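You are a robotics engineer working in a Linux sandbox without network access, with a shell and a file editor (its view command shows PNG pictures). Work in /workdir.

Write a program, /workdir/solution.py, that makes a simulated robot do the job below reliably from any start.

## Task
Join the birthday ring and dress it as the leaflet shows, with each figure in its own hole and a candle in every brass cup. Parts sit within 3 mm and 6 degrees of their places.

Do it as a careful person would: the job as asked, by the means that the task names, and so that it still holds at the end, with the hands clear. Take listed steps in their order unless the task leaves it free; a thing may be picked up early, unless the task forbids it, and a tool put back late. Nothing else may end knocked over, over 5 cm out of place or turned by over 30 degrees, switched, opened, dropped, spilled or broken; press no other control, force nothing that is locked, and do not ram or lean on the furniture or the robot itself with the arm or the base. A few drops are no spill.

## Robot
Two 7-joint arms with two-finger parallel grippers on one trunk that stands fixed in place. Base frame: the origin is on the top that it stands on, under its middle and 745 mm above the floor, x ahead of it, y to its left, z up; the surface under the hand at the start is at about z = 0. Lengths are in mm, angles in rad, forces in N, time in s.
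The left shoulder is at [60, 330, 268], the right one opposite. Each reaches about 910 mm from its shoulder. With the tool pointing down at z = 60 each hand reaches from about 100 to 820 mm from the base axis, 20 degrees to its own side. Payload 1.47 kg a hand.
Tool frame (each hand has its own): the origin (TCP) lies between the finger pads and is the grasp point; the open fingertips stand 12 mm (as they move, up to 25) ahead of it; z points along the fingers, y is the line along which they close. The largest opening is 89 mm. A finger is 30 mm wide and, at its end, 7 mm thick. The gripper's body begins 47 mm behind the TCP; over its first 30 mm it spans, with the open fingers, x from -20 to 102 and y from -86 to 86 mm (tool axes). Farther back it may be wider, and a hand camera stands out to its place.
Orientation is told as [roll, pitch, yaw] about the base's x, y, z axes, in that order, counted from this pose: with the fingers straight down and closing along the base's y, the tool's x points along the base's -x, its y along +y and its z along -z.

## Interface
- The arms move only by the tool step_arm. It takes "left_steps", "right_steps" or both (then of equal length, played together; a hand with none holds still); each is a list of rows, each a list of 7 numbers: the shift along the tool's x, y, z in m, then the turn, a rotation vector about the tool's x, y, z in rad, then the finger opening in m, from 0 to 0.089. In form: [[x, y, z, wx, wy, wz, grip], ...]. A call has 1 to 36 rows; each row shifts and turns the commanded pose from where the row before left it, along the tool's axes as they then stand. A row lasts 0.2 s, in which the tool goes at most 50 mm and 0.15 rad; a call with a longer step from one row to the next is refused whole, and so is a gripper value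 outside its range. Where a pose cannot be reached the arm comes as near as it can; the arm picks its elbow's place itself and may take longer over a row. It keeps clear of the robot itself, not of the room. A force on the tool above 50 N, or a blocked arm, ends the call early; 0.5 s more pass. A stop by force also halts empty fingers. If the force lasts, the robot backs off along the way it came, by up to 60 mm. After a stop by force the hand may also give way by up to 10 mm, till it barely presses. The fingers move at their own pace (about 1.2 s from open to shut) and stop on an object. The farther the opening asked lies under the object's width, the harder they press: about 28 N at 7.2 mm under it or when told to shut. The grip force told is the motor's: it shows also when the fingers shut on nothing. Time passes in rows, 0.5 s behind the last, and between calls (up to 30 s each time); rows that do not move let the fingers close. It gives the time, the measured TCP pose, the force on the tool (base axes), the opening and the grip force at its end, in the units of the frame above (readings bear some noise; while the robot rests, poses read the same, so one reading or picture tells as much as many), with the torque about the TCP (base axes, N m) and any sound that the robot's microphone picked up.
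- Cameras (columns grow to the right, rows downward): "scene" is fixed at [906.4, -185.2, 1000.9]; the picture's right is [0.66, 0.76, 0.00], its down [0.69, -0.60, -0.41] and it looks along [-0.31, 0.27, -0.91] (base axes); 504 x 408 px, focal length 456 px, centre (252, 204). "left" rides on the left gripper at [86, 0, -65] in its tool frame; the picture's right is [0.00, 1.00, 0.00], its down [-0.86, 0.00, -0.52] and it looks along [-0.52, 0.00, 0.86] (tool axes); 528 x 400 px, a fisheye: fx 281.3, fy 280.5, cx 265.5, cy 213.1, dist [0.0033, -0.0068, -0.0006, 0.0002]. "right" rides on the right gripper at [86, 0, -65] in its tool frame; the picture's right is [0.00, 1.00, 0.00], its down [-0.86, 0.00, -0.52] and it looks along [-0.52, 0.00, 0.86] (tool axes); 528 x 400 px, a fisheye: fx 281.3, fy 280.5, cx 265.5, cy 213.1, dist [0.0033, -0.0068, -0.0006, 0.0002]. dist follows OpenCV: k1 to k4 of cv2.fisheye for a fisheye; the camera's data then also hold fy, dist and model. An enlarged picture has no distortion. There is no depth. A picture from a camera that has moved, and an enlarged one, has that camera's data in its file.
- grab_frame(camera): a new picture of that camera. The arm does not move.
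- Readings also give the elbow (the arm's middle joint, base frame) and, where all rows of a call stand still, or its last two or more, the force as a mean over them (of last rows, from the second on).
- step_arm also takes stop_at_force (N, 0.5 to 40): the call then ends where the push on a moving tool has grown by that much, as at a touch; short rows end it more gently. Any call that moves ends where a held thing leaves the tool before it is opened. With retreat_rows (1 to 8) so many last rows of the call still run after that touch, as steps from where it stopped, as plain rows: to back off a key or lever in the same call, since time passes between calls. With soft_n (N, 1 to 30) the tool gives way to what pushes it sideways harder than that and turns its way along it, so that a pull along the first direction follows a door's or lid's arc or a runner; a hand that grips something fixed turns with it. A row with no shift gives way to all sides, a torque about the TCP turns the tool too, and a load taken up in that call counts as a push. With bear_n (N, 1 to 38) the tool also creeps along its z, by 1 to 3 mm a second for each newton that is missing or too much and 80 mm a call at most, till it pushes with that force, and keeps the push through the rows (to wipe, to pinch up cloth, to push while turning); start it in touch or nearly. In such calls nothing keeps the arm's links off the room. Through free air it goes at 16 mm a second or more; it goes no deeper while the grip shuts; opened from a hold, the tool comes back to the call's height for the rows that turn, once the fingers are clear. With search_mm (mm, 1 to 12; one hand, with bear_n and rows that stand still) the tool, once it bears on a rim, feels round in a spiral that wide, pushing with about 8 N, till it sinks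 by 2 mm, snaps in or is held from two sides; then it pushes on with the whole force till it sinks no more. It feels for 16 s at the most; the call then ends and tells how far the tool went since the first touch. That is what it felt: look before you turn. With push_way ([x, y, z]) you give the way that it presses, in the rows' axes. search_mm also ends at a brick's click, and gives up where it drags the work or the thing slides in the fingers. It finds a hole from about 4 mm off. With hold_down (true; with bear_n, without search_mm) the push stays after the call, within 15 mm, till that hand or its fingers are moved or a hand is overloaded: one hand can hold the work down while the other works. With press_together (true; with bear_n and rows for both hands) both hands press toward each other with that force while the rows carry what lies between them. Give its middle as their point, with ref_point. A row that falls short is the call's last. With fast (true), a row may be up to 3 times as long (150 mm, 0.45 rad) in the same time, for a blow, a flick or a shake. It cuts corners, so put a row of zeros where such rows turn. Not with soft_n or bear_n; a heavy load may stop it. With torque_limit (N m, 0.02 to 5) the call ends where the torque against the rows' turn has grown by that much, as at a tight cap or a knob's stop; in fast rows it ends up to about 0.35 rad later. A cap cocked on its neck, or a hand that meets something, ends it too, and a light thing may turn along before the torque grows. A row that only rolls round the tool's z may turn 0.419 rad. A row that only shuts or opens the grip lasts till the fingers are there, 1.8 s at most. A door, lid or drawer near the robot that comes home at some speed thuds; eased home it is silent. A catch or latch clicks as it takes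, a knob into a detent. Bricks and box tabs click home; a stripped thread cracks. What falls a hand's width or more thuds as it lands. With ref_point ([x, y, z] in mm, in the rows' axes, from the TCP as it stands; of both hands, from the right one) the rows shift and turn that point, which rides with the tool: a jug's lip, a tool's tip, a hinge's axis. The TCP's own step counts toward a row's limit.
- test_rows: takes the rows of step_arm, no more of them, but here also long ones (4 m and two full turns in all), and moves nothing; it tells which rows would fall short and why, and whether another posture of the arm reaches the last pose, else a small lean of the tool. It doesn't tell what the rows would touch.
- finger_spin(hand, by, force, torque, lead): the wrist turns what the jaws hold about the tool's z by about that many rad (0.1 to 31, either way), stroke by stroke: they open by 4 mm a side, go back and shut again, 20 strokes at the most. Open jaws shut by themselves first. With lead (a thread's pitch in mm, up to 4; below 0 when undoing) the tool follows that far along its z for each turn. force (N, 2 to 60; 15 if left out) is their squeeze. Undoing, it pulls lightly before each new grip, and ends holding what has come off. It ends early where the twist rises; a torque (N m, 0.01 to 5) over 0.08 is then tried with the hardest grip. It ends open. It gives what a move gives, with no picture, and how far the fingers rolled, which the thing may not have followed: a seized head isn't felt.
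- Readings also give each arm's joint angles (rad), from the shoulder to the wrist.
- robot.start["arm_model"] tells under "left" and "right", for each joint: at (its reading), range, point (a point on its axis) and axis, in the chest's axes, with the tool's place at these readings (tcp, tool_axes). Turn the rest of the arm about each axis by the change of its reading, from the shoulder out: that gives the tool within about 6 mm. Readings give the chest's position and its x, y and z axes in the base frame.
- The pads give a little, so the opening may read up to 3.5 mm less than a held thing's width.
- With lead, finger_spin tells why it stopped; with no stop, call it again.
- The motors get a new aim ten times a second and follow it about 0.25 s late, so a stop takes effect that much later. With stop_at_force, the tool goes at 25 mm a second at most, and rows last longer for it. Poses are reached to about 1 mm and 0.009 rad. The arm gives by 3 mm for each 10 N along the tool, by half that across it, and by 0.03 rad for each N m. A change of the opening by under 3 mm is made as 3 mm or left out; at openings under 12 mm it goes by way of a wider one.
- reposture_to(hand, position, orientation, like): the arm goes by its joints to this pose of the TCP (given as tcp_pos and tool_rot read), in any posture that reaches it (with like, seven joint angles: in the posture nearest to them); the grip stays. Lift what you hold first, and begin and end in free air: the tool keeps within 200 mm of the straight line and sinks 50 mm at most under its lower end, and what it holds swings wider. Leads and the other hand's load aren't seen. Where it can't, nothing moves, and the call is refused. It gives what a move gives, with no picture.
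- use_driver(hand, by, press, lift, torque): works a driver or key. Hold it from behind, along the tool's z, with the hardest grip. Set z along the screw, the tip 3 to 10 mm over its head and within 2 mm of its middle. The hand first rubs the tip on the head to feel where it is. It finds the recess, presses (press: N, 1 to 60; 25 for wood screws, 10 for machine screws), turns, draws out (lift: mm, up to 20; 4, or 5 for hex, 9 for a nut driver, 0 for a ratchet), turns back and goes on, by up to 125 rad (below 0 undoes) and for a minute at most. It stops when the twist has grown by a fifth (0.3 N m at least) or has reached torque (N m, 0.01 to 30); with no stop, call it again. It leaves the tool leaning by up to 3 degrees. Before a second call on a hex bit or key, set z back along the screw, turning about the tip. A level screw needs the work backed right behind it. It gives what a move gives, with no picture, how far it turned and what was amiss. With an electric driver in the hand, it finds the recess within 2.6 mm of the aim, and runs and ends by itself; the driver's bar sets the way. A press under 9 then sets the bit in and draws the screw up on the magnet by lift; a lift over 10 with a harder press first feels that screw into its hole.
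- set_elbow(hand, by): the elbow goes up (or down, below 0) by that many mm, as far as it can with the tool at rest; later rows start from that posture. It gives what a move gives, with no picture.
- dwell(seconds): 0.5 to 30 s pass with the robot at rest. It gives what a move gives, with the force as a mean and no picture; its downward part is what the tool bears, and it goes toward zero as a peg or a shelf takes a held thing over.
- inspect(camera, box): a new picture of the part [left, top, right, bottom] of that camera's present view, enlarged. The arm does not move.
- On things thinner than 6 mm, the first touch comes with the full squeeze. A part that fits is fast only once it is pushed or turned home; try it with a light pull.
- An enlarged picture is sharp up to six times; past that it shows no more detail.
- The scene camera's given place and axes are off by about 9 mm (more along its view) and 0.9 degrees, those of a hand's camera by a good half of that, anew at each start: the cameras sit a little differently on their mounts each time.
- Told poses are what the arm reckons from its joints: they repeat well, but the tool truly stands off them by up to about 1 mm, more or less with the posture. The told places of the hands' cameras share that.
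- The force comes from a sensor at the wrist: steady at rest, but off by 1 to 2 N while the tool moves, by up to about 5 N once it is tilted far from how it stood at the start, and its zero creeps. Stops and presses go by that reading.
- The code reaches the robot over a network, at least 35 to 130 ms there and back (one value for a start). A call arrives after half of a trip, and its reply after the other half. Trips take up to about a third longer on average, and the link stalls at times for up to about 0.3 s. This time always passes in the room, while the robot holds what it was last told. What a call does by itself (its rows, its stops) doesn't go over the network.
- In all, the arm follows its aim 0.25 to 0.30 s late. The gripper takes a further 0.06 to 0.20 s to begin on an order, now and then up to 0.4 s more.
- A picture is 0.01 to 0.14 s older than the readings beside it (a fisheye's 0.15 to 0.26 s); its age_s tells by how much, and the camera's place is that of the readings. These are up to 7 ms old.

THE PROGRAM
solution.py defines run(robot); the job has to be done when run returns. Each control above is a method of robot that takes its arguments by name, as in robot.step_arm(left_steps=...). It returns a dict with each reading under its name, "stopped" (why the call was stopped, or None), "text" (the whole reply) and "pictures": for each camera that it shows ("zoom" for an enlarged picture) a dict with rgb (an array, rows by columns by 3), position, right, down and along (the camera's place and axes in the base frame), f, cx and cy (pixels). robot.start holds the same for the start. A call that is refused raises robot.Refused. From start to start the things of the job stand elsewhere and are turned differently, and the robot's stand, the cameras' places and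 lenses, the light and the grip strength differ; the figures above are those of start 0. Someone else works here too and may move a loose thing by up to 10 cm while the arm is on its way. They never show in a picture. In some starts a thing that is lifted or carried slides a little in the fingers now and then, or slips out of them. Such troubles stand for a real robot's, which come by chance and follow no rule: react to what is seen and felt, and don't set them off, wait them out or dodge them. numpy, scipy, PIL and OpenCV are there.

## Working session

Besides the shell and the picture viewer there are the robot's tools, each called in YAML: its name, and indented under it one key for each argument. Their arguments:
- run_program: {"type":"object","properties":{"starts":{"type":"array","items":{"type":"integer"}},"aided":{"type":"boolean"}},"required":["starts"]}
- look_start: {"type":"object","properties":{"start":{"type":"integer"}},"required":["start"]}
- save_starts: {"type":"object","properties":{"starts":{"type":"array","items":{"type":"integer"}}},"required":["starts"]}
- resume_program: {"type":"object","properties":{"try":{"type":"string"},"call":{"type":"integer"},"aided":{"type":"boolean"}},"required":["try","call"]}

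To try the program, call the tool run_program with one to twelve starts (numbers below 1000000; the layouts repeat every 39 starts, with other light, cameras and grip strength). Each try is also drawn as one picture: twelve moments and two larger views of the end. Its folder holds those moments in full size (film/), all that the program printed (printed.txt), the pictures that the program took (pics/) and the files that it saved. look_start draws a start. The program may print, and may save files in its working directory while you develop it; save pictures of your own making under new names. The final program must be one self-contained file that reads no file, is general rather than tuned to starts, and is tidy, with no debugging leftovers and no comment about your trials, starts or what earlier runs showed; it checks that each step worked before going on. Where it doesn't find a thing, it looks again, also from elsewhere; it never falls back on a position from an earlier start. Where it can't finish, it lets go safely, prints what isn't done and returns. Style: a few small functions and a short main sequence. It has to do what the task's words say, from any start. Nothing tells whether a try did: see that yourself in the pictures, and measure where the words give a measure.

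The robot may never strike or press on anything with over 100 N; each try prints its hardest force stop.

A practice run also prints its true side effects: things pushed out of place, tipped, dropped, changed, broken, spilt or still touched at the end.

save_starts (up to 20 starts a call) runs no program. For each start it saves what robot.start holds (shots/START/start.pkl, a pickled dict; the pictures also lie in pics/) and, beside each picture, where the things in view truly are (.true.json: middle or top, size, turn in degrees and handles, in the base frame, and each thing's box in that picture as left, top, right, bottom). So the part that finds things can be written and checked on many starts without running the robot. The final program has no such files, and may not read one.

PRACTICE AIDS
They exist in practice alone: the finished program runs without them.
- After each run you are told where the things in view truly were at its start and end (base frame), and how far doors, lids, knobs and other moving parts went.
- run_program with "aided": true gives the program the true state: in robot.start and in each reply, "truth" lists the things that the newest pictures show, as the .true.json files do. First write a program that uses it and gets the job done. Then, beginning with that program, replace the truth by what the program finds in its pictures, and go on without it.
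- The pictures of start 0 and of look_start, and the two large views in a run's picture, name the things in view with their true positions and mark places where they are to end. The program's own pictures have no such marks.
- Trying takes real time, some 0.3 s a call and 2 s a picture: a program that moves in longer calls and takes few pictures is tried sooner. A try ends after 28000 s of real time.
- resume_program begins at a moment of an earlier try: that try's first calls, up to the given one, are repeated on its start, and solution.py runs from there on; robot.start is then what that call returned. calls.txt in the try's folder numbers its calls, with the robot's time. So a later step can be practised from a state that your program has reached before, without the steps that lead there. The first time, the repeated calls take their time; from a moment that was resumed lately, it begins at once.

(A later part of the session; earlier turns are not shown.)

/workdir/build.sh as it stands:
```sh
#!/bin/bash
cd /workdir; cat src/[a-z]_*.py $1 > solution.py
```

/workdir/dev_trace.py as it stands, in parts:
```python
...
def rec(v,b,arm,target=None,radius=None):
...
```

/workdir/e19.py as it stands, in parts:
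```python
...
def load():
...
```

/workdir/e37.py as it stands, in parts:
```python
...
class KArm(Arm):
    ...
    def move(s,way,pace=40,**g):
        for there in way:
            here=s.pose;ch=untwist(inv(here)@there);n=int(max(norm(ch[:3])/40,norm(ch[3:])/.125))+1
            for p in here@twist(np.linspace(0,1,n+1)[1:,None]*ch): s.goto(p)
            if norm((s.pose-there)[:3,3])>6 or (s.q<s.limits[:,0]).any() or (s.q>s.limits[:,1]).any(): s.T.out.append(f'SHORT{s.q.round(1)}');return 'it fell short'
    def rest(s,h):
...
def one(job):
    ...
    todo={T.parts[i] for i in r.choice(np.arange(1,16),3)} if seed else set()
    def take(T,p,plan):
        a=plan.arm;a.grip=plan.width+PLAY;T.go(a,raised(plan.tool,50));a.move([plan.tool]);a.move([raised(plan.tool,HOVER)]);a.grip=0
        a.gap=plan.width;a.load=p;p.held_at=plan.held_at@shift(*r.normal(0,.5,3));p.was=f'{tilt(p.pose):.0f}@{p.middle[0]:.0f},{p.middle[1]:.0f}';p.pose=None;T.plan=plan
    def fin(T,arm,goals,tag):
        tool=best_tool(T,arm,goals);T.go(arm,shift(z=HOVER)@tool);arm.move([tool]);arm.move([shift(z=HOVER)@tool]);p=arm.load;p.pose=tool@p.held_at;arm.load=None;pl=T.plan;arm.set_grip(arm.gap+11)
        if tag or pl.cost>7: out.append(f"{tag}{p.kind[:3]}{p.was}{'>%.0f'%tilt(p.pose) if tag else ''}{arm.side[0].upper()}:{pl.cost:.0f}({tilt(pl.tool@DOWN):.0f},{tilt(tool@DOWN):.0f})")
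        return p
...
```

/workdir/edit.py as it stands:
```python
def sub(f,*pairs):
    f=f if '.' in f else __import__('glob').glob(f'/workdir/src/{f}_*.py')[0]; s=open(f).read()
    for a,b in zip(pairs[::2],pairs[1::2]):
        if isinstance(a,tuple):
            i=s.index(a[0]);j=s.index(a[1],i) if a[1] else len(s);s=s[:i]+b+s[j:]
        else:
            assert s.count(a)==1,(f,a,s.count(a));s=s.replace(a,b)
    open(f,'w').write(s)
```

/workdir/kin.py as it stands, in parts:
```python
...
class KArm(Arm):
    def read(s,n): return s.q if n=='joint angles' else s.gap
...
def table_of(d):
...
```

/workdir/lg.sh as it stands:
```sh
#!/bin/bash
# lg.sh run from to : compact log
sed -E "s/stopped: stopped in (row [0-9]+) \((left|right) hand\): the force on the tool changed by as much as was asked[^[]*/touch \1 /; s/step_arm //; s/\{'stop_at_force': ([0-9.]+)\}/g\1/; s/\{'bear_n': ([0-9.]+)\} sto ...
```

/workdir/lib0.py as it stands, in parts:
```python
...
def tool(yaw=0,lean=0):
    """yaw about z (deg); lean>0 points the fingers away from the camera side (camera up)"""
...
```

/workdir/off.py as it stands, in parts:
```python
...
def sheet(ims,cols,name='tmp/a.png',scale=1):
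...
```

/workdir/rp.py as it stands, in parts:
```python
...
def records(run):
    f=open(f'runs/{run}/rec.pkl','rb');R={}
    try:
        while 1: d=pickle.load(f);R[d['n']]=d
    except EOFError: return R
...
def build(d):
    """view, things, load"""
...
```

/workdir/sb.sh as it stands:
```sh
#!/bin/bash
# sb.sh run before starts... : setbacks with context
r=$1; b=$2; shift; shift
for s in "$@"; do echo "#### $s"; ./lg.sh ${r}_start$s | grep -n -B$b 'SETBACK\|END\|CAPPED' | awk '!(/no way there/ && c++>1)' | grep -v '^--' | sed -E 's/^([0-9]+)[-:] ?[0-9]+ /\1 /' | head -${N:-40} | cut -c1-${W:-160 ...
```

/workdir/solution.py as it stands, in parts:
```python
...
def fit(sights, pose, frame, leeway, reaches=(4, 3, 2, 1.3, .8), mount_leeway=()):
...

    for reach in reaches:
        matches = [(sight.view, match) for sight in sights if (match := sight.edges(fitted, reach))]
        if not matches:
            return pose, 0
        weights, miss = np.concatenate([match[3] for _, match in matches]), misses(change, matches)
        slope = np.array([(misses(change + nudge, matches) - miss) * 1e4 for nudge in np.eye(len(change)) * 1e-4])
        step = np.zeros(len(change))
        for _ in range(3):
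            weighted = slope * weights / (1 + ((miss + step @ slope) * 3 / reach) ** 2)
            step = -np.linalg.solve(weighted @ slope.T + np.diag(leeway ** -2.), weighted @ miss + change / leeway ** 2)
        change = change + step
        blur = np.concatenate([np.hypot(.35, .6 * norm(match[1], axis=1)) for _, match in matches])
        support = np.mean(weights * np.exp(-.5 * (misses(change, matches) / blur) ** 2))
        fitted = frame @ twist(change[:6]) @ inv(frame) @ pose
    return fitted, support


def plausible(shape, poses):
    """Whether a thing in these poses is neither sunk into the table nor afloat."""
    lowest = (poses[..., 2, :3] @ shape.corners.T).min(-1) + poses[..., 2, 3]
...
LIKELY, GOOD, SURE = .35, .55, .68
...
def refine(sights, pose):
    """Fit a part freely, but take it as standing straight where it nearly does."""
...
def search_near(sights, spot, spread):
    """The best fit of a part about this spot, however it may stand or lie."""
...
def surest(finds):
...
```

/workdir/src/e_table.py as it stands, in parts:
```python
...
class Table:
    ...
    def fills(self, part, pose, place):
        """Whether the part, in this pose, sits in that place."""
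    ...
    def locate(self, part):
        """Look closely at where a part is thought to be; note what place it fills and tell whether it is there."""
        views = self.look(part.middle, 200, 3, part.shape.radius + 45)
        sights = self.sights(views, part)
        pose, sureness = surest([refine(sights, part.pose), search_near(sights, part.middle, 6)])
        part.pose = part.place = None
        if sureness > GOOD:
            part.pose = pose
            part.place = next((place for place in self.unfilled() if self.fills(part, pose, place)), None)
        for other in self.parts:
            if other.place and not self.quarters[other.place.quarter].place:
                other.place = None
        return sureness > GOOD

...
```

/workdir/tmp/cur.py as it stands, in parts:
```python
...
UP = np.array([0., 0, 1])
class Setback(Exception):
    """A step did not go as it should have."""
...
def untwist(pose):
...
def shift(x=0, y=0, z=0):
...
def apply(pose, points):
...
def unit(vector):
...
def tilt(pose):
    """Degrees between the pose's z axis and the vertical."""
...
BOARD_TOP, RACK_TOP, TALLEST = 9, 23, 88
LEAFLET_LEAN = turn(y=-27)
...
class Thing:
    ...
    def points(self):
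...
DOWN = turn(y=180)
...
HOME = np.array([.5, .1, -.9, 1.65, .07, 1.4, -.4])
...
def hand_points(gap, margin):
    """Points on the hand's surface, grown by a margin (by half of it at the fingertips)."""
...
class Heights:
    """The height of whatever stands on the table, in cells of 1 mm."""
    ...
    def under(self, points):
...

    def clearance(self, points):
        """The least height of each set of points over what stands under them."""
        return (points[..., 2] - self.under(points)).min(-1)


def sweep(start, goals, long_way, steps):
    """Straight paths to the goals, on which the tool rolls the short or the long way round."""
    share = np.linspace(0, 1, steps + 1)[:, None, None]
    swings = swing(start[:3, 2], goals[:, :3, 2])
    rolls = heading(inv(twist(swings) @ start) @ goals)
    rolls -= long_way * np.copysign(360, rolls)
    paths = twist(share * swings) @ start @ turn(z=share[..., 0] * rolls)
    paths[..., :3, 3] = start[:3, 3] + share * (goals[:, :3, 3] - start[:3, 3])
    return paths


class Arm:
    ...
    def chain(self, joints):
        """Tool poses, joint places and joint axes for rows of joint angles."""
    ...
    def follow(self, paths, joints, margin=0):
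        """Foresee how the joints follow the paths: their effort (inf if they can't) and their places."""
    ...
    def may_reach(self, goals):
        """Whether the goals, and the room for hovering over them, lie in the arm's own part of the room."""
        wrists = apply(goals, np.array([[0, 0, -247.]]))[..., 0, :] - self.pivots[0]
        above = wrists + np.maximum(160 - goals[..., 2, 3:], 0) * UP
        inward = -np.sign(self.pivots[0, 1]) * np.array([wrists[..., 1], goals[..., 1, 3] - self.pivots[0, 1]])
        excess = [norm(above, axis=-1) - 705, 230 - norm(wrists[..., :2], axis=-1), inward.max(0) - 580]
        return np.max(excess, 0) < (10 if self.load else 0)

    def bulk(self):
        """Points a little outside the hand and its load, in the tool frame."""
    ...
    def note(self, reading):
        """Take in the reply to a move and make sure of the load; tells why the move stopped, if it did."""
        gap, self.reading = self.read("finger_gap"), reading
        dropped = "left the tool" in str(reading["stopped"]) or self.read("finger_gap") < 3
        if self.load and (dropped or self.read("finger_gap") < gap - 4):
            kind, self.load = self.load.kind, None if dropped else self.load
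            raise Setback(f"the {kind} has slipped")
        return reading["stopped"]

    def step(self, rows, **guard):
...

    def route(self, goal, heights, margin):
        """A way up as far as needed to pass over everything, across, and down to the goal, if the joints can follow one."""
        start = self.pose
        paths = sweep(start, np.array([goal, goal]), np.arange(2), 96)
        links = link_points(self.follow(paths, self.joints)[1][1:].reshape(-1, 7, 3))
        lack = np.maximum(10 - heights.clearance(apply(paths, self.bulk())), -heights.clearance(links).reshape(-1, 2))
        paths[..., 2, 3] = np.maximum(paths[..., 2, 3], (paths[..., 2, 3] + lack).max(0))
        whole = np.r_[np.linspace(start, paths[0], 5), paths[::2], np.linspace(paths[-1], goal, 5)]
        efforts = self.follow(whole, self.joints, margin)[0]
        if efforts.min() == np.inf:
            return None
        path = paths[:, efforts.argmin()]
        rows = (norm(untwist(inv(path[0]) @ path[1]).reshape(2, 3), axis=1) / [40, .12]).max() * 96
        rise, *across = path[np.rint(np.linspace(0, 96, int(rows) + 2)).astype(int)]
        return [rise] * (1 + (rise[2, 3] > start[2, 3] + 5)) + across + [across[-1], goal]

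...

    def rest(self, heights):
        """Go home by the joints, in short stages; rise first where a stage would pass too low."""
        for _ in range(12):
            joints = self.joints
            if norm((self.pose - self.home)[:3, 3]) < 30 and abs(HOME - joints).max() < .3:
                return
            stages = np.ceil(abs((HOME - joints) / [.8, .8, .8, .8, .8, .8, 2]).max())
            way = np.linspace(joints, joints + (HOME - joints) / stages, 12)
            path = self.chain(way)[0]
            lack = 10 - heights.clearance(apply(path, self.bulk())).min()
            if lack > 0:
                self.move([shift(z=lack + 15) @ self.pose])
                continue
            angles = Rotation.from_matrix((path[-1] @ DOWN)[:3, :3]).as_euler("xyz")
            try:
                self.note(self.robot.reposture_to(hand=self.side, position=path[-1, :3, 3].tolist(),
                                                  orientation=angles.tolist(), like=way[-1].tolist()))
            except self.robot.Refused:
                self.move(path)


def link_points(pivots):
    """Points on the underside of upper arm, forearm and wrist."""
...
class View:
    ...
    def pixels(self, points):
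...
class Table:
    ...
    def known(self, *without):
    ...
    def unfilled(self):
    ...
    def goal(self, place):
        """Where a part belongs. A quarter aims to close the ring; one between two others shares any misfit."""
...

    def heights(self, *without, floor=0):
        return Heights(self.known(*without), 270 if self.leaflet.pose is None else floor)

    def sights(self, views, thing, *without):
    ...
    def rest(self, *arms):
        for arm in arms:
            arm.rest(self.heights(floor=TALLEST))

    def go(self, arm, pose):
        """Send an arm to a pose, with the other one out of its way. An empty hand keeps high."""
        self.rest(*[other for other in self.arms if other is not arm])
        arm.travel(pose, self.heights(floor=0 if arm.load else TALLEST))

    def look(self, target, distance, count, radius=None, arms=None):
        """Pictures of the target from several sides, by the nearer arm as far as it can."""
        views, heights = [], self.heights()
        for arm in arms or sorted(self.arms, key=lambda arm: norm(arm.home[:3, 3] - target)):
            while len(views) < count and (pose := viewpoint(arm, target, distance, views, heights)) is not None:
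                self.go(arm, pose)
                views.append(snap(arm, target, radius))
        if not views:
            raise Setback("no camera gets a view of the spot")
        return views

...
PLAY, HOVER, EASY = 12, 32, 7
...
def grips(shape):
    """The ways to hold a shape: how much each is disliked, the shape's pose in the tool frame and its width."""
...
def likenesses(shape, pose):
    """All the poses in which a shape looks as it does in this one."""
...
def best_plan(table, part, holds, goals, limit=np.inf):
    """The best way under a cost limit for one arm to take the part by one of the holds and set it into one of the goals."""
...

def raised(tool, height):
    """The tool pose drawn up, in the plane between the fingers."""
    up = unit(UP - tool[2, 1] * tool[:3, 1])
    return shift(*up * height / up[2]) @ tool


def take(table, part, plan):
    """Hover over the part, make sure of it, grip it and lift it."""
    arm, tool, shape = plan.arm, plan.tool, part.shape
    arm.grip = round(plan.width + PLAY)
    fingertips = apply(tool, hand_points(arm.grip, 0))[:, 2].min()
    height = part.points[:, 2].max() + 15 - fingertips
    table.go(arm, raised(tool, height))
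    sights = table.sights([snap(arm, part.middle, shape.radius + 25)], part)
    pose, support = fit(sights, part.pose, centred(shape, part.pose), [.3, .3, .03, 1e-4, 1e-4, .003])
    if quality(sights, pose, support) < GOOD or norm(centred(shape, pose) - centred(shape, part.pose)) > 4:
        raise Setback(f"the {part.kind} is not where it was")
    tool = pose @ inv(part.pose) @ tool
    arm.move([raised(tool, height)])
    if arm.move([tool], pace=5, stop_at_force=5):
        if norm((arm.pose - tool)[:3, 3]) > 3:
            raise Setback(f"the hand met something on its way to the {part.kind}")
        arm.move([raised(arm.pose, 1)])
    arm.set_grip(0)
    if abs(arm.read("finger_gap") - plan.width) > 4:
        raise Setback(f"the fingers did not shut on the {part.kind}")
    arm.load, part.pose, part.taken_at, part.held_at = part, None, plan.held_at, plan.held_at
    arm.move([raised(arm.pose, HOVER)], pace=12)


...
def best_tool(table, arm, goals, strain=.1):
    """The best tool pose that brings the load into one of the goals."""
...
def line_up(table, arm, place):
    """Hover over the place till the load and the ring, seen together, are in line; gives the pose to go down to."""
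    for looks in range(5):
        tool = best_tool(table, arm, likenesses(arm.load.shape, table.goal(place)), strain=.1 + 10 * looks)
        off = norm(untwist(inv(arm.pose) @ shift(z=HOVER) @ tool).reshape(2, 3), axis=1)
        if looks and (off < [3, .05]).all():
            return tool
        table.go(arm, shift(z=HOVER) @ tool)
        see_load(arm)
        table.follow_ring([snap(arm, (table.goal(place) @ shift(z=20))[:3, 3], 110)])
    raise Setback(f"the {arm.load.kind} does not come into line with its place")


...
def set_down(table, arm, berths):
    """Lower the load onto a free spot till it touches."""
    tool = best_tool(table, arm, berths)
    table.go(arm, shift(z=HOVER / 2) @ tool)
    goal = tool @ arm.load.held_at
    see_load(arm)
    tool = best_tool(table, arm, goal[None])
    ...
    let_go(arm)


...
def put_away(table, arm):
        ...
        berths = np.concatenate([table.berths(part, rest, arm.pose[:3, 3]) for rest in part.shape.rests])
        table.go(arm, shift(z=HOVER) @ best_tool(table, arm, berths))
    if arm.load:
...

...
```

View /workdir/tmp/a.png

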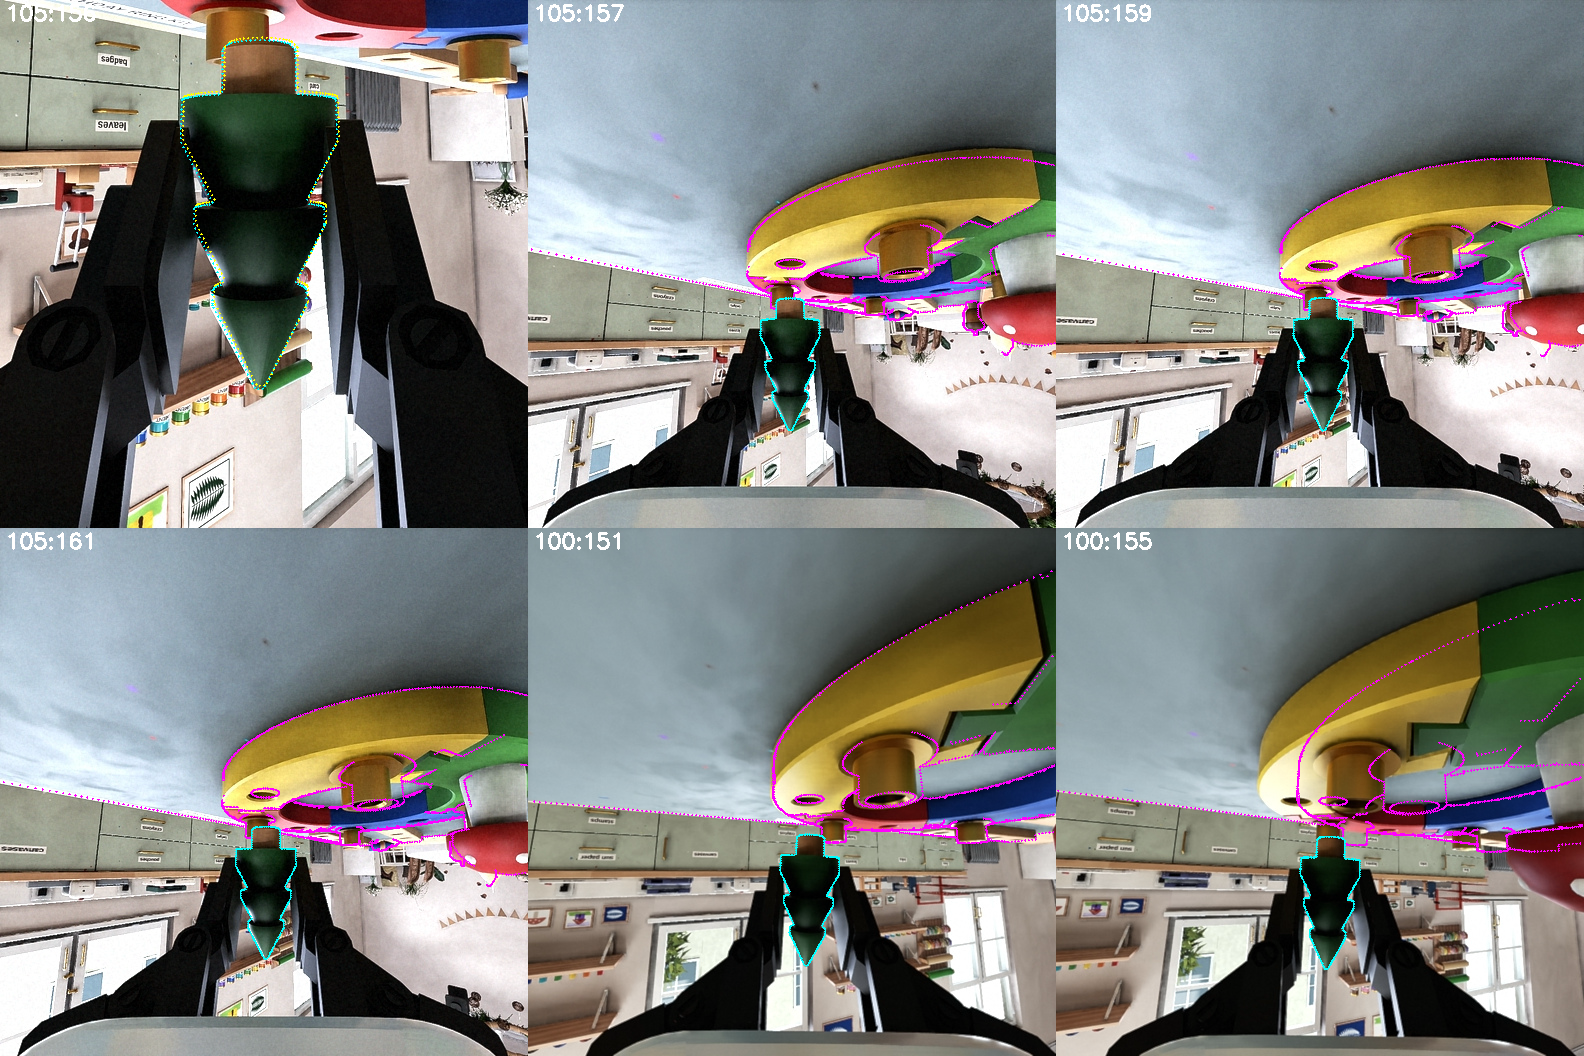

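```bash
cd /workdir && export OMP_NUM_THREADS=1 && python3 - <<'E'
from edit import sub
sub('b',
'''    def clearance(self, points):
        """The least height of each set of points over what stands under them."""
        return (points[..., 2] - self.under(points)).min(-1)
''','''    def clearance(self, points, floor=0):
        """The least height of each set of points over what stands under them, or over a raised floor."""
        return (points[..., 2] - np.maximum(self.under(points), floor)).min(-1)
''',
'''def sweep(start''','''def raised(tool, height):
    """The tool pose drawn up, in the plane between the fingers."""
    up = unit(UP - tool[2, 1] * tool[:3, 1])
    return shift(*up * height / up[2]) @ tool


def sweep(start''',
'''        return np.max(excess, 0) < (10 if self.load else 0)
''','''        at_hand = norm((goals - self.pose)[..., :3, 3], axis=-1) < 50
        return np.max(excess, 0) < (10 + 15 * at_hand if self.load else 0)
''',
'''        return reading["stopped"]
''','''        if "blocked" in str(reading["stopped"]):
            raise Setback(f"the {self.side} arm is blocked")
        return reading["stopped"]
''',
('    def route(self','    def rest(self'),'''    def route(self, hover, goal, heights, margin):
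        """A way up as far as needed, across, and down to `hover`, if the arm can follow one and go on to the goal."""
        start = self.pose
        paths = sweep(start, np.array([hover, hover]), np.arange(2), 96)
        links = link_points(self.follow(paths, self.joints)[1][1:].reshape(-1, 7, 3))
        lack = np.maximum(10 - heights.clearance(apply(paths, self.bulk()), floor=0 if self.load else TALLEST),
                          -heights.clearance(links).reshape(-1, 2))
        paths[..., 2, 3] = np.maximum(paths[..., 2, 3], (paths[..., 2, 3] + lack).max(0))
        whole = np.r_[np.linspace(start, paths[0], 5), paths[::2], np.linspace(paths[-1], goal, 8)]
        efforts, places = self.follow(whole, self.joints, margin)
        efforts[heights.clearance(link_points(places[-1])) < -10] = np.inf
        if efforts.min() == np.inf:
            return None
        path = paths[:, efforts.argmin()]
        rows = (norm(untwist(inv(path[0]) @ path[1]).reshape(2, 3), axis=1) / [40, .12]).max() * 96
        rise, *across = path[np.rint(np.linspace(0, 96, int(rows) + 2)).astype(int)]
        return [rise] * (1 + (rise[2, 3] > start[2, 3] + 5)) + across + [across[-1], hover]

    def travel(self, hover, goal, heights):
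        """Go and hover over the goal, by way of home if the arm would be cramped there otherwise."""
        way = self.route(hover, goal, heights, margin=.12)
        if not way:
            self.rest(heights)
            way = self.route(hover, goal, heights, margin=0)
        stopped = self.move(way, pace=43) if way else "there is no way"
        if stopped:
            raise Setback(f"the {self.side} hand did not get there: {stopped}")

''',
'heights.clearance(apply(path, self.bulk())).min()','heights.clearance(apply(path, self.bulk()), floor=TALLEST).min()')
sub('e',
'''    def heights(self, *without, floor=0):
        return Heights(self.known(*without), 270 if self.leaflet.pose is None else floor)
''','''    def heights(self, *without):
        return Heights(self.known(*without), floor=270 if self.leaflet.pose is None else 0)
''',
'arm.rest(self.heights(floor=TALLEST))','arm.rest(self.heights())',
('    def go(self','    def look('),'''    def go(self, arm, goal, height=0):
        """Send an arm to hover so high over a goal, with the other one out of its way."""
        self.rest(*[other for other in self.arms if other is not arm])
        arm.travel(shift(z=height) @ goal if arm.load else raised(goal, height), goal, self.heights())

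''')
sub('f',('def raised(tool','def take('),'',
'table.go(arm, raised(tool, height))','table.go(arm, tool, height)',
'''        table.go(arm, shift(z=HOVER) @ tool)
        see_load''','''        table.go(arm, tool, HOVER)
        see_load''',
'table.go(arm, shift(z=HOVER / 2) @ tool)','table.go(arm, tool, HOVER / 2)',
'table.go(arm, shift(z=HOVER) @ best_tool(table, arm, berths))','table.go(arm, best_tool(table, arm, berths), HOVER)')
s=open('e37.py').read()
s=s.replace("T.go(a,raised(plan.tool,50))","T.go(a,plan.tool,50)").replace("T.go(arm,shift(z=HOVER)@tool)","T.go(arm,tool,HOVER)")
s=s.replace("            if norm((s.pose-there)","            if (c:=s.T.H.clearance(link_points(s.chain(s.q[None])[1]))[0])<-12: s.T.out.append(f'LINK{c:.0f}')\n            if norm((s.pose-there)")
s=s.replace("    todo={","    T.H=Heights([T.board,T.leaflet])\n    todo={")
open('e37.py','w').write(s)
E
grep -n "raised(" src/*.py | wc -l
cat > e49.py <<'E'
from kin import *
R=records('023_start115')
for n in (148,168):
    d=R[n];T=table_of(d)
    for a,q in zip(T.arms,d['joints']): a.q=q
    p=next(p for p in T.parts if p.kind=='acorn')
    for k in range(3):
        cur.rng=np.random.default_rng(k);T.setbacks=1+(n>150)
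        pl=best_plan(T,p,grips(p.shape),likenesses(p.shape,T.goal(T.unfilled()[0])));a=pl.arm;a.grip=42;H=T.heights()
        h=p.points[:,2].max()+15-apply(pl.tool,hand_points(42,0))[:,2].min();hov=raised(pl.tool,h);q0=a.q
        print(n,a.side,round(pl.cost,1),pl.tool[:3,3].round(),tilt(pl.tool@DOWN).round(),a.efforts(pl.tool[None],H,a.q).T,a.efforts(pl.tool[None],H,HOME).T,bool(a.route(hov,pl.tool,H,.12)),end=' ')
        a.q=HOME-[.1,0,-.1,0,0,0,0];print(bool(a.route(hov,pl.tool,H,0)));a.q=q0
E
python3 e49.py; ./lg.sh 023_start115 130 158 | cut -c1-150
```

```text
7
148 left 7.4 [588. 356.  36.] 24.0 [[1.05736658        inf]] [[       inf 3.02169612]] True True
148 left 7.3 [586. 356.  32.] 34.0 [[1.57490144        inf]] [[inf inf]] False False
148 left 7.2 [589. 356.  36.] 44.0 [[3.40252549        inf]] [[inf inf]] False False
168 left 7.4 [588. 356.  36.] 23.0 [[0.9437467       inf]] [[       inf 2.98288466]] True True
168 left 7.4 [590. 356.  31.] 23.0 [[0.9412036       inf]] [[       inf 2.96546569]] True True
168 left 7.1 [590. 356.  31.] 23.0 [[0.9412036       inf]] [[       inf 2.96546569]] True True
 1282 c547 v142 find acorn [637.0,357.7,12.0] t84 h-0.7 [err [0.7,1.8,0] T84]
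 1282 c547 v142 survey 25s board [525.3,-49.4,0] t0 h0.2 leaflet [337.0,-39.9,0] t0 h-1.8
 1311 c558 v145 ring 3 [-0.3,0.2,0,0,0,-0.1] q=0.93
 1311 c558 v145 fills True fir yellow [0.1,0.2,-0.5] t0 h-0.0 q=0.89 [err [0.2,0.7,-0.5] T0]
 1311 c558 v145 == advance acorn red
 1341 c569 v148 locate acorn [636.5,357.3,11.3] t83 h-22.0 q=0.80 [err [0.2,1.3,-0.3] T84]
 1341 c569 v148 plan acorn 24 left cost 7.1 lean 33 phi 50 w30.0 d[-4. 0. 37.] 1s
 1341 c569 v148 move_aside
 1341 c569 v148 no plan acorn 80 limit 6 0s
 1341 c569 v148 no plan acorn 80 limit -5 0s
 1341 c569 v148 no plan acorn 80 limit -19 0s
 1349 c570 v148 !! SETBACK in travel the left hand did not get there: there is no way q=0.80
 1464 c603 v162 survey 22s board [525.6,-49.1,0] t0 h0.2 leaflet [337.1,-39.9,0] t0 h-1.9
 1497 c614 v165 ring 3 [-0.5,-0.4,0.1,0,0,-0.1] q=0.94
 1497 c614 v165 fills True fir yellow [0.1,0.1,-0.3] t0 h-0.0 q=0.93 [err [0,0.7,-0.2] T0]
 1497 c614 v165 == advance acorn red
 1526 c625 v168 locate acorn [636.3,357.3,11.1] t83 h-148.3 q=0.80 [err [0.1,1.4,-0.5] T84]
 1526 c625 v168 plan acorn 24 left cost 7.2 lean 43 phi -40 w30.0 d[-3. 0. 31.] 1s
 1526 c625 v168 move_aside
 1526 c625 v168 no plan acorn 80 limit 6 0s
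 1526 c625 v168 no plan acorn 80 limit -5 0s
 1526 c625 v168 no plan acorn 80 limit -19 0s
 1534 c626 v168 !! SETBACK in travel the left hand did not get there: there is no way q=0.80
 1641 c659 v182 survey 22s board [525.6,-49.4,0] t0 h0.3 leaflet [337.0,-40.1,0] t0 h-1.9
 1668 c671 v185 ring 3 [-0.4,0,0,0,0,-0.1] q=0.92
 1668 c671 v185 fills True fir yellow [0,0.2,-0.4] t0 h0.0 q=0.90 [err [0.2,0.8,-0.3] T0]
 1668 c671 v185 == advance acorn red
 1698 c682 v188 locate acorn [636.4,357.3,11.4] t83 h-140.6 q=0.81 [err [0.1,1.4,-0.2] T84]
 1698 c682 v188 plan acorn 24 left cost 7.4 lean 23 phi 60 w30.0 d[-7. 0. 36.] 2s
```

```bash
cd /workdir && export OMP_NUM_THREADS=1 && time timeout 570 python3 e37.py 1 2 > tmp/s1.txt; wc -l tmp/s1.txt; grep -c '^ok' tmp/s1.txt; grep -E 'FAIL|!!|LINK|SHORT' tmp/s1.txt | cut -c1-330
```

```text
20 tmp/s1.txt
19
ok 0/1 55s via0 m-fir0@519,32>0L:1(0,0) m-can0@420,94>0L:1(0,0) !!there is no way to take the cup m-cup110@468,-27>110L:8(8,22) m-cup110@625,-161>63R:5(10,37) cup63@635,-146L:8(53,10)
ok 4/1 76s via1 m-fir0@489,-256>0R:1(0,0) m-can0@470,-6>0R:1(0,0) m-cup0@676,-60>0R:1(0,0) m-can0@470,48>0L:1(0,0) !!there is no way to take the blue m-blu0@547,-93>0R:10(3,3) toa75@382,156R:8(5,70) m-gno112@733,166>93L:3(2,17) gno93@674,377L:11(53,40)
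ok 10/1 79s via0 m-fir0@547,88>0R:1(0,0) m-red0@685,-17>0R:3(0,0) m-can0@470,144>0L:1(0,0) !!there is no way to take the cup m-cup110@578,15>110R:7(10,10) m-cup110@699,25>63R:7(40,7) m-fir0@668,-122>0R:1(0,0) !!there is no way to take the cup m-cup110@566,-29>110R:7(2,2) m-cup110@496,-246>63R:5(10,37) cup63@612,-228R:8(13,50) cu
ok 11/1 56s via0 m-fir0@440,131>0L:1(0,0) m-can0@370,194>0L:1(0,0) m-toa0@415,255>0L:1(0,0) m-can0@370,248>0L:1(0,0) !!there is no way to take the blue m-blu0@428,97>0L:11(2,2) m-cup110@606,76>63L:7(30,17)
ok 14/1 65s via1 m-cup0@614,21>0L:1(0,0) m-gno0@607,169>0L:1(0,0) !!there is no way to take the cup m-cup110@683,147>110L:6(8,6) m-cup110@697,206>63L:9(30,17) cup63@705,196L:8(13,50)
ok 17/1 82s via1 m-can0@470,144>0L:1(0,0) m-fir0@658,66>0L:1(0,0) !!there is no way to take the blue m-blu0@515,62>0R:13(3,3) cup63@746,237L:11(7,70) m-cup110@522,187>63L:7(30,17) cup63@683,91R:7(53,10) gno94@552,427L:12(34,60) !!there is no way to take the candle m-can90@334,249>90L:10(9,9) can90@544,-249L:10(40,50)
FAIL 18/1 124s via1 m-fir0@495,21>0L:1(0,0) !!the left hand did not get there: there is no way m-cup110@448,427>63L:6(10,37) cup63@533,408L:8(13,50) aco84@565,286L:10(20,70) !!there is no way to take the candle !!there is no way to take the candle !!there is no way to take the candle !!there is no way to take the candle !!there 
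ok 19/1 73s via1 m-can0@420,94>0L:1(0,0) m-cup7@535,158>0L:2(7,0) m-can0@420,148>0L:1(0,0) !!there is no way to take the blue m-blu0@512,2>0L:13(0,0) m-cup110@711,-31>63R:10(10,57) cup63@628,-187R:8(13,50) cup63@459,-36L:11(53,10) fir100@514,-61R:11(50,50) aco84@466,351L:7(24,60)
real	9m30.025s
user	0m0.642s
sys	0m0.093s
```

```bash
cd /workdir && export OMP_NUM_THREADS=1 && cat > e50.py <<'E'
"""rectified leaflet per layout"""
from rp import *
import os,re
seen={}
for run in sorted(os.listdir('runs'),reverse=True):
    if not os.path.exists(f'runs/{run}/rec.pkl'): continue
    s=int(run.split('start')[1].split('_')[0]);L=s%39
    if L in seen or (len(sys.argv)>1 and run[:3]<sys.argv[1]): continue
    f=open(f'runs/{run}/rec.pkl','rb');R=[]
    try:
        while len(R)<30: R.append(pickle.load(f))
    except EOFError: pass
    if len(R)<14: continue
    pose=R[-1]['world'][1][1]@LEAFLET_LEAN
    z,y=np.meshgrid(np.linspace(165,10,155),np.linspace(-210,210,420),indexing='ij')
    P=apply(pose,np.stack([0*y,y,z],-1).reshape(-1,3));best=None
    for d in R:
        if d['radius']: continue
        d['mount']=next((e['mount'] for e in R[::-1] if e['side']==d['side']))
        v=build(d);px=v.pixels(P).reshape(155,420,2)
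        ok=((px>0)&(px<[527,399])).all(2).mean()
        area=abs(np.cross(px[77,211]-px[77,210],px[78,210]-px[77,210]))
        sc=ok**4*area*(2 if d['n']<3 else 1)
        if best is None or sc>best[0]: best=sc,v,px
    im=cv2.remap(best[1].lens['rgb'],best[2].astype(np.float32),None,cv2.INTER_CUBIC);cv2.putText(im,str(L),(380,150),0,.7,(0,0,255),2);seen[L]=im
print(sorted(seen),len(seen))
sheet([seen[k] for k in sorted(seen)],4)
E
python3 e50.py 2>&1 | tail -1
```

```text
[0, 1, 2, 4, 5, 7, 8, 9, 10, 11, 12, 13, 14, 15, 17, 19, 20, 22, 25, 26, 27, 29, 32, 33, 34, 35, 37, 38] 28
```

View /workdir/tmp/a.png

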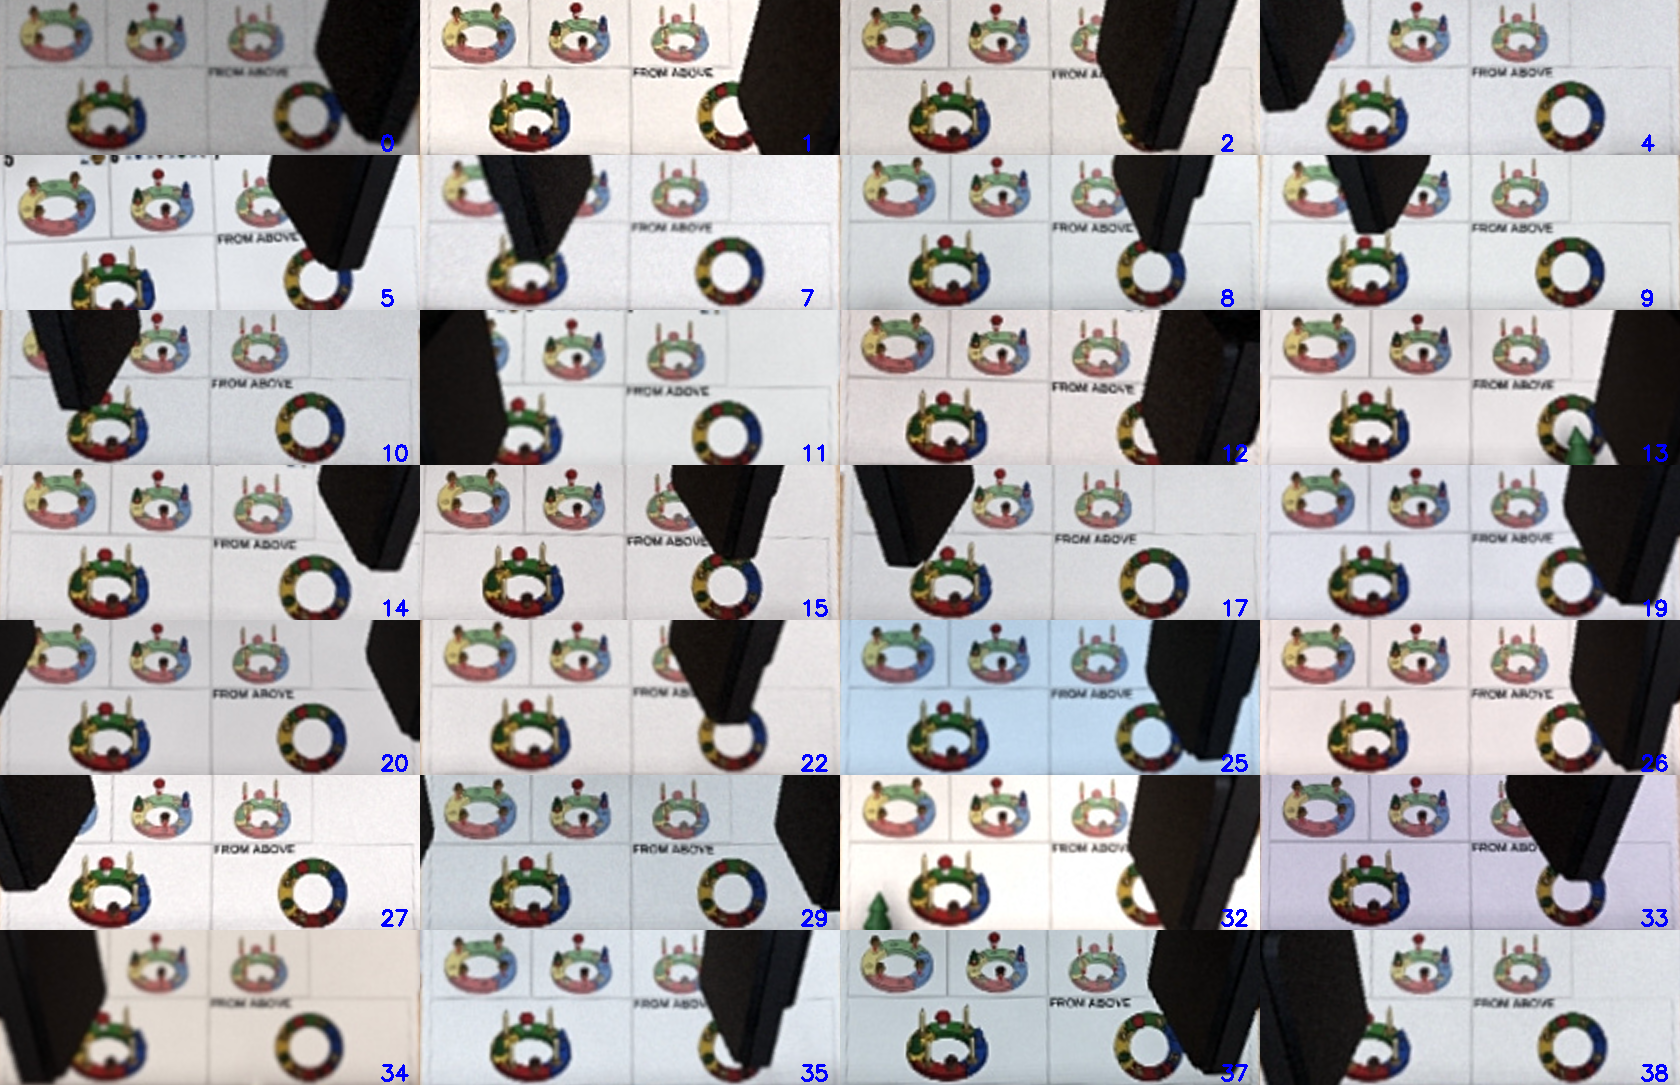

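```bash
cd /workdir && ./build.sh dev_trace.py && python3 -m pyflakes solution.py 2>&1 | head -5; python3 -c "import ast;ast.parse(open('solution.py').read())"
```

```text
python3.13: No module named pyflakes
```

run_program:
  starts: [120]
  aided: true

```text
start 120: the program ran to its end; ended at 1524 s after 700 calls; force stops 0; side effects: none; picture: runs/024_start120/film.png
truly, at the start (base frame, mm): yellow ring quarter middle [579.0, -245.0, 19.0], turned -68.0 degrees; red ring quarter middle [661.0, -81.0, 19.0], turned -51.0 degrees; blue ring quarter middle [424.0, -215.0, 19.0], turned 90.0 degrees; brass candle cup middle [688.0, 205.0, 14.0], turned -90.0 degrees; brass candle cup middle [571.0, 215.0, 24.0], turned 4.0 degrees; brass candle cup middle [517.0, 383.0, 14.0], turned -86.0 degrees; brass candle cup middle [584.0, 352.0, 23.0], turned -31.0 degrees; birthday candle middle [420.0, 144.0, 49.0], turned 90.0 degrees; birthday candle middle [420.0, 198.0, 49.0], turned 90.0 degrees; birthday candle middle [420.0, 252.0, 49.0], turned 90.0 degrees; birthday candle middle [420.0, 306.0, 49.0], turned 90.0 degrees; turned toadstool figure middle [636.0, 325.0, 38.0], turned 87.0 degrees; turned fir figure middle [544.0, 128.0, 44.0], turned -175.0 degrees; turned acorn figure middle [480.0, 313.0, 39.0], turned 73.0 degrees; turned gnome figure middle [453.0, 232.0, 45.0], turned 102.0 degrees; birthday ring leaflet middle [245.0, -12.0, 133.0], turned 92.0 degrees
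truly, at the end (base frame, mm): yellow ring quarter middle [497.0, -70.0, 19.0], turned -179.0 degrees; red ring quarter middle [566.0, 1.0, 19.0], turned -89.0 degrees; blue ring quarter middle [493.0, 71.0, 19.0], turned 0.0 degrees; brass candle cup middle [467.0, -74.0, 31.0], turned -152.0 degrees; brass candle cup middle [421.0, 29.0, 31.0], turned -30.0 degrees; brass candle cup middle [524.0, 74.0, 31.0], turned -126.0 degrees; brass candle cup middle [569.0, -30.0, 31.0], turned -89.0 degrees; birthday candle middle [421.0, 29.0, 71.0], turned 85.0 degrees; birthday candle middle [467.0, -74.0, 71.0], turned 56.0 degrees; birthday candle middle [570.0, -30.0, 71.0], turned 84.0 degrees; birthday candle middle [524.0, 75.0, 71.0], turned 120.0 degrees; turned toadstool figure middle [423.0, -31.0, 46.0], turned 54.0 degrees; turned fir figure middle [528.0, -73.0, 52.0], turned 157.0 degrees; turned acorn figure middle [568.0, 31.0, 47.0], turned 41.0 degrees; turned gnome figure middle [463.0, 74.0, 53.0], turned 76.0 degrees
Setback: there is no way to set the toadstool down.
```

```bash
cd /workdir && N=24 ./sb.sh 024 8 120; ./lg.sh 024_start120 | grep -A8 'no way to set' | cut -c1-150
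```

```text
#### 120
80 c346 v93 locate toadstool [630.6,276.7,52.3] t125 h107.7 q=0.67 [err [-1.7,24.2,11.5] T74]
81 c346 v93 no plan toadstool 24 limit inf 0s
82 c346 v93 move_aside
83 c346 v93 no plan toadstool 80 limit inf 0s
84 c346 v93 plan toadstool 80 left cost 6.3 lean 20 phi -110 w37.0 d[ 3. 0. 44.] 4s
85 c353 v94 took toadstool [-0.1,0,0,0,0,0] q=0.64 gap 38.5
86 c353 v94 set_down
87 c356 v95 load [-1.7,-0.7,1.3,0,18.5,-0.1] s=0.61 gap 38.5 [err [2.9,25.6,-5.9] T122]
88 c356 v95 !! SETBACK in best_tool there is no way to set the toadstool down q=0.64
89 c356 v95 put_away
90 c356 v95 !! SETBACK in best_tool there is no way to set the toadstool down q=0.64
176 c669 v178 plan candle 24 left cost 1.2 lean 0 phi -0 w12.0 d[ 0. 0. 44.] 0s
177 c676 v179 took candle [-0.3,-0.1,0,0,0,0] q=0.91 gap 12.8
178 c683 v180 load [0.1,0.6,0.1,0.3,0,0] s=0.83 gap 12.8 [err [-0.2,0.8,0.9] T1]
179 c685 v181 ring 1 [-0.4,0.4,-0.6,0,0,0.4] q=0.91
180 c685 v181 lined up [523.4,75.7,100.0] lean 0 [0.9,0.3,-0.4,1.9,0.2,0.9,-0.8]
181 c687 v181 pressed True [0.5,0,1.1]
182 c699 v184 ring 3 [0,-0.3,0.1,0,0,-0.6] q=0.86
183 c699 v184 fills True candle blue [0.8,0.8,0.5] t0 h0.0 q=0.92 [err [-0.6,0.3,0.1] T0]
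184 c700 v184 END cpu 225s
 812 c356 v95 !! SETBACK in best_tool there is no way to set the toadstool down q=0.64
 812 c356 v95 put_away
 812 c356 v95 !! SETBACK in best_tool there is no way to set the toadstool down q=0.64
 815 c357 v95 g3 touch row 7 [646.7,8.5,45.8] [0.6,-0.1,0.6] 38.5 
 920 c395 v109 find toadstool [624.1,-56.9,16.3] t74 h-110.3 [err [0.5,-0.1,0.2] T75]
 920 c395 v109 survey 23s board [524.8,1.0,0] t0 h0.0 leaflet [337.4,-7.2,0] t0 h2.1
 948 c405 v112 ring 3 [0.1,-0.6,0,0,0,-0.2] q=0.90
 948 c405 v112 == advance toadstool green
 980 c416 v115 locate toadstool [623.7,-56.8,16.4] t75 h-86.3 q=0.85 [err [0.4,0,0.1] T75]
 980 c416 v115 plan toadstool 24 left cost 5.5 lean 35 phi 40 w37.0 d[-3. 0. 39.] 1s
 999 c425 v116 took toadstool [-0.1,0.3,0,0,0,0] q=0.84 gap 36.8
```

```bash
cd /workdir && export OMP_NUM_THREADS=1 && ./lg.sh 024_start120 | grep -n 'toadstool' | head -5 | cut -c1-150; python3 sv.py 024 120:91 120:92 120:93 120:94 120:95 120:113
```

```text
79: 768 c337 v90 == advance toadstool green
80: 790 c346 v93 locate toadstool [630.6,276.7,52.3] t125 h107.7 q=0.67 [err [-1.7,24.2,11.5] T74]
81: 790 c346 v93 no plan toadstool 24 limit inf 0s
83: 790 c346 v93 no plan toadstool 80 limit inf 0s
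84: 790 c346 v93 plan toadstool 80 left cost 6.3 lean 20 phi -110 w37.0 d[ 3. 0. 44.] 4s
```

View /workdir/tmp/a.png

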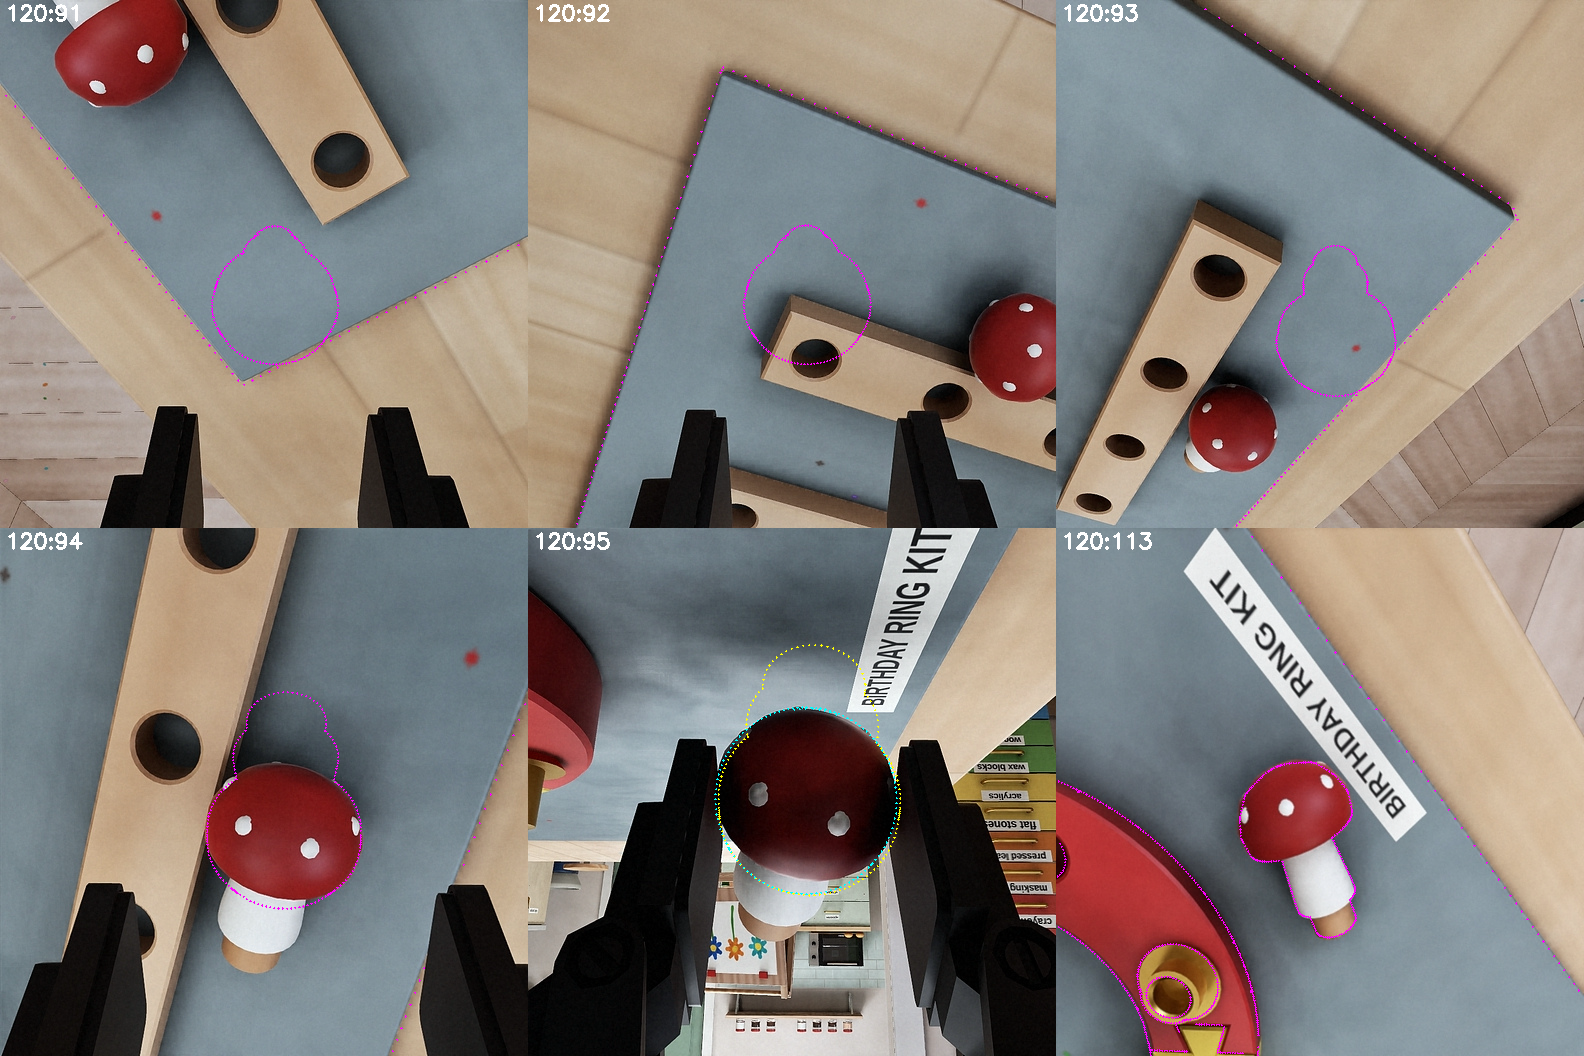

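```bash
cd /workdir && python3 - <<'E'
from edit import sub
sub('e',('        views = self.look(part.middle, 200, 3','        for other in self.parts:\n            if other.place and'),
'''        for _ in range(3):
            aim = part.middle
            sights = self.sights(self.look(aim, 200, 3, part.shape.radius + 45), part)
            part.pose, sureness = surest([refine(sights, part.pose), search_near(sights, aim, 6)])
            if sureness < LIKELY or norm(part.middle - aim) < 20:
                break
        part.place = None
        if sureness > GOOD:
            part.place = next((place for place in self.unfilled() if self.fills(part, part.pose, place)), None)
        else:
            part.pose = None
''')
E
sed -n '/def locate/,/def ring_sights/p' src/e_table.py; ./build.sh dev_trace.py;  python3 -c "import ast;ast.parse(open('solution.py').read())"
```

```text
    def locate(self, part):
        """Look closely at where a part is thought to be; note what place it fills and tell whether it is there."""
        for _ in range(3):
            aim = part.middle
            sights = self.sights(self.look(aim, 200, 3, part.shape.radius + 45), part)
            part.pose, sureness = surest([refine(sights, part.pose), search_near(sights, aim, 6)])
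            if sureness < LIKELY or norm(part.middle - aim) < 20:
                break
        part.place = None
        if sureness > GOOD:
            part.place = next((place for place in self.unfilled() if self.fills(part, part.pose, place)), None)
        else:
            part.pose = None
        for other in self.parts:
            if other.place and not self.quarters[other.place.quarter].place:
                other.place = None
        return sureness > GOOD

    def ring_sights(self, views, *without):
```

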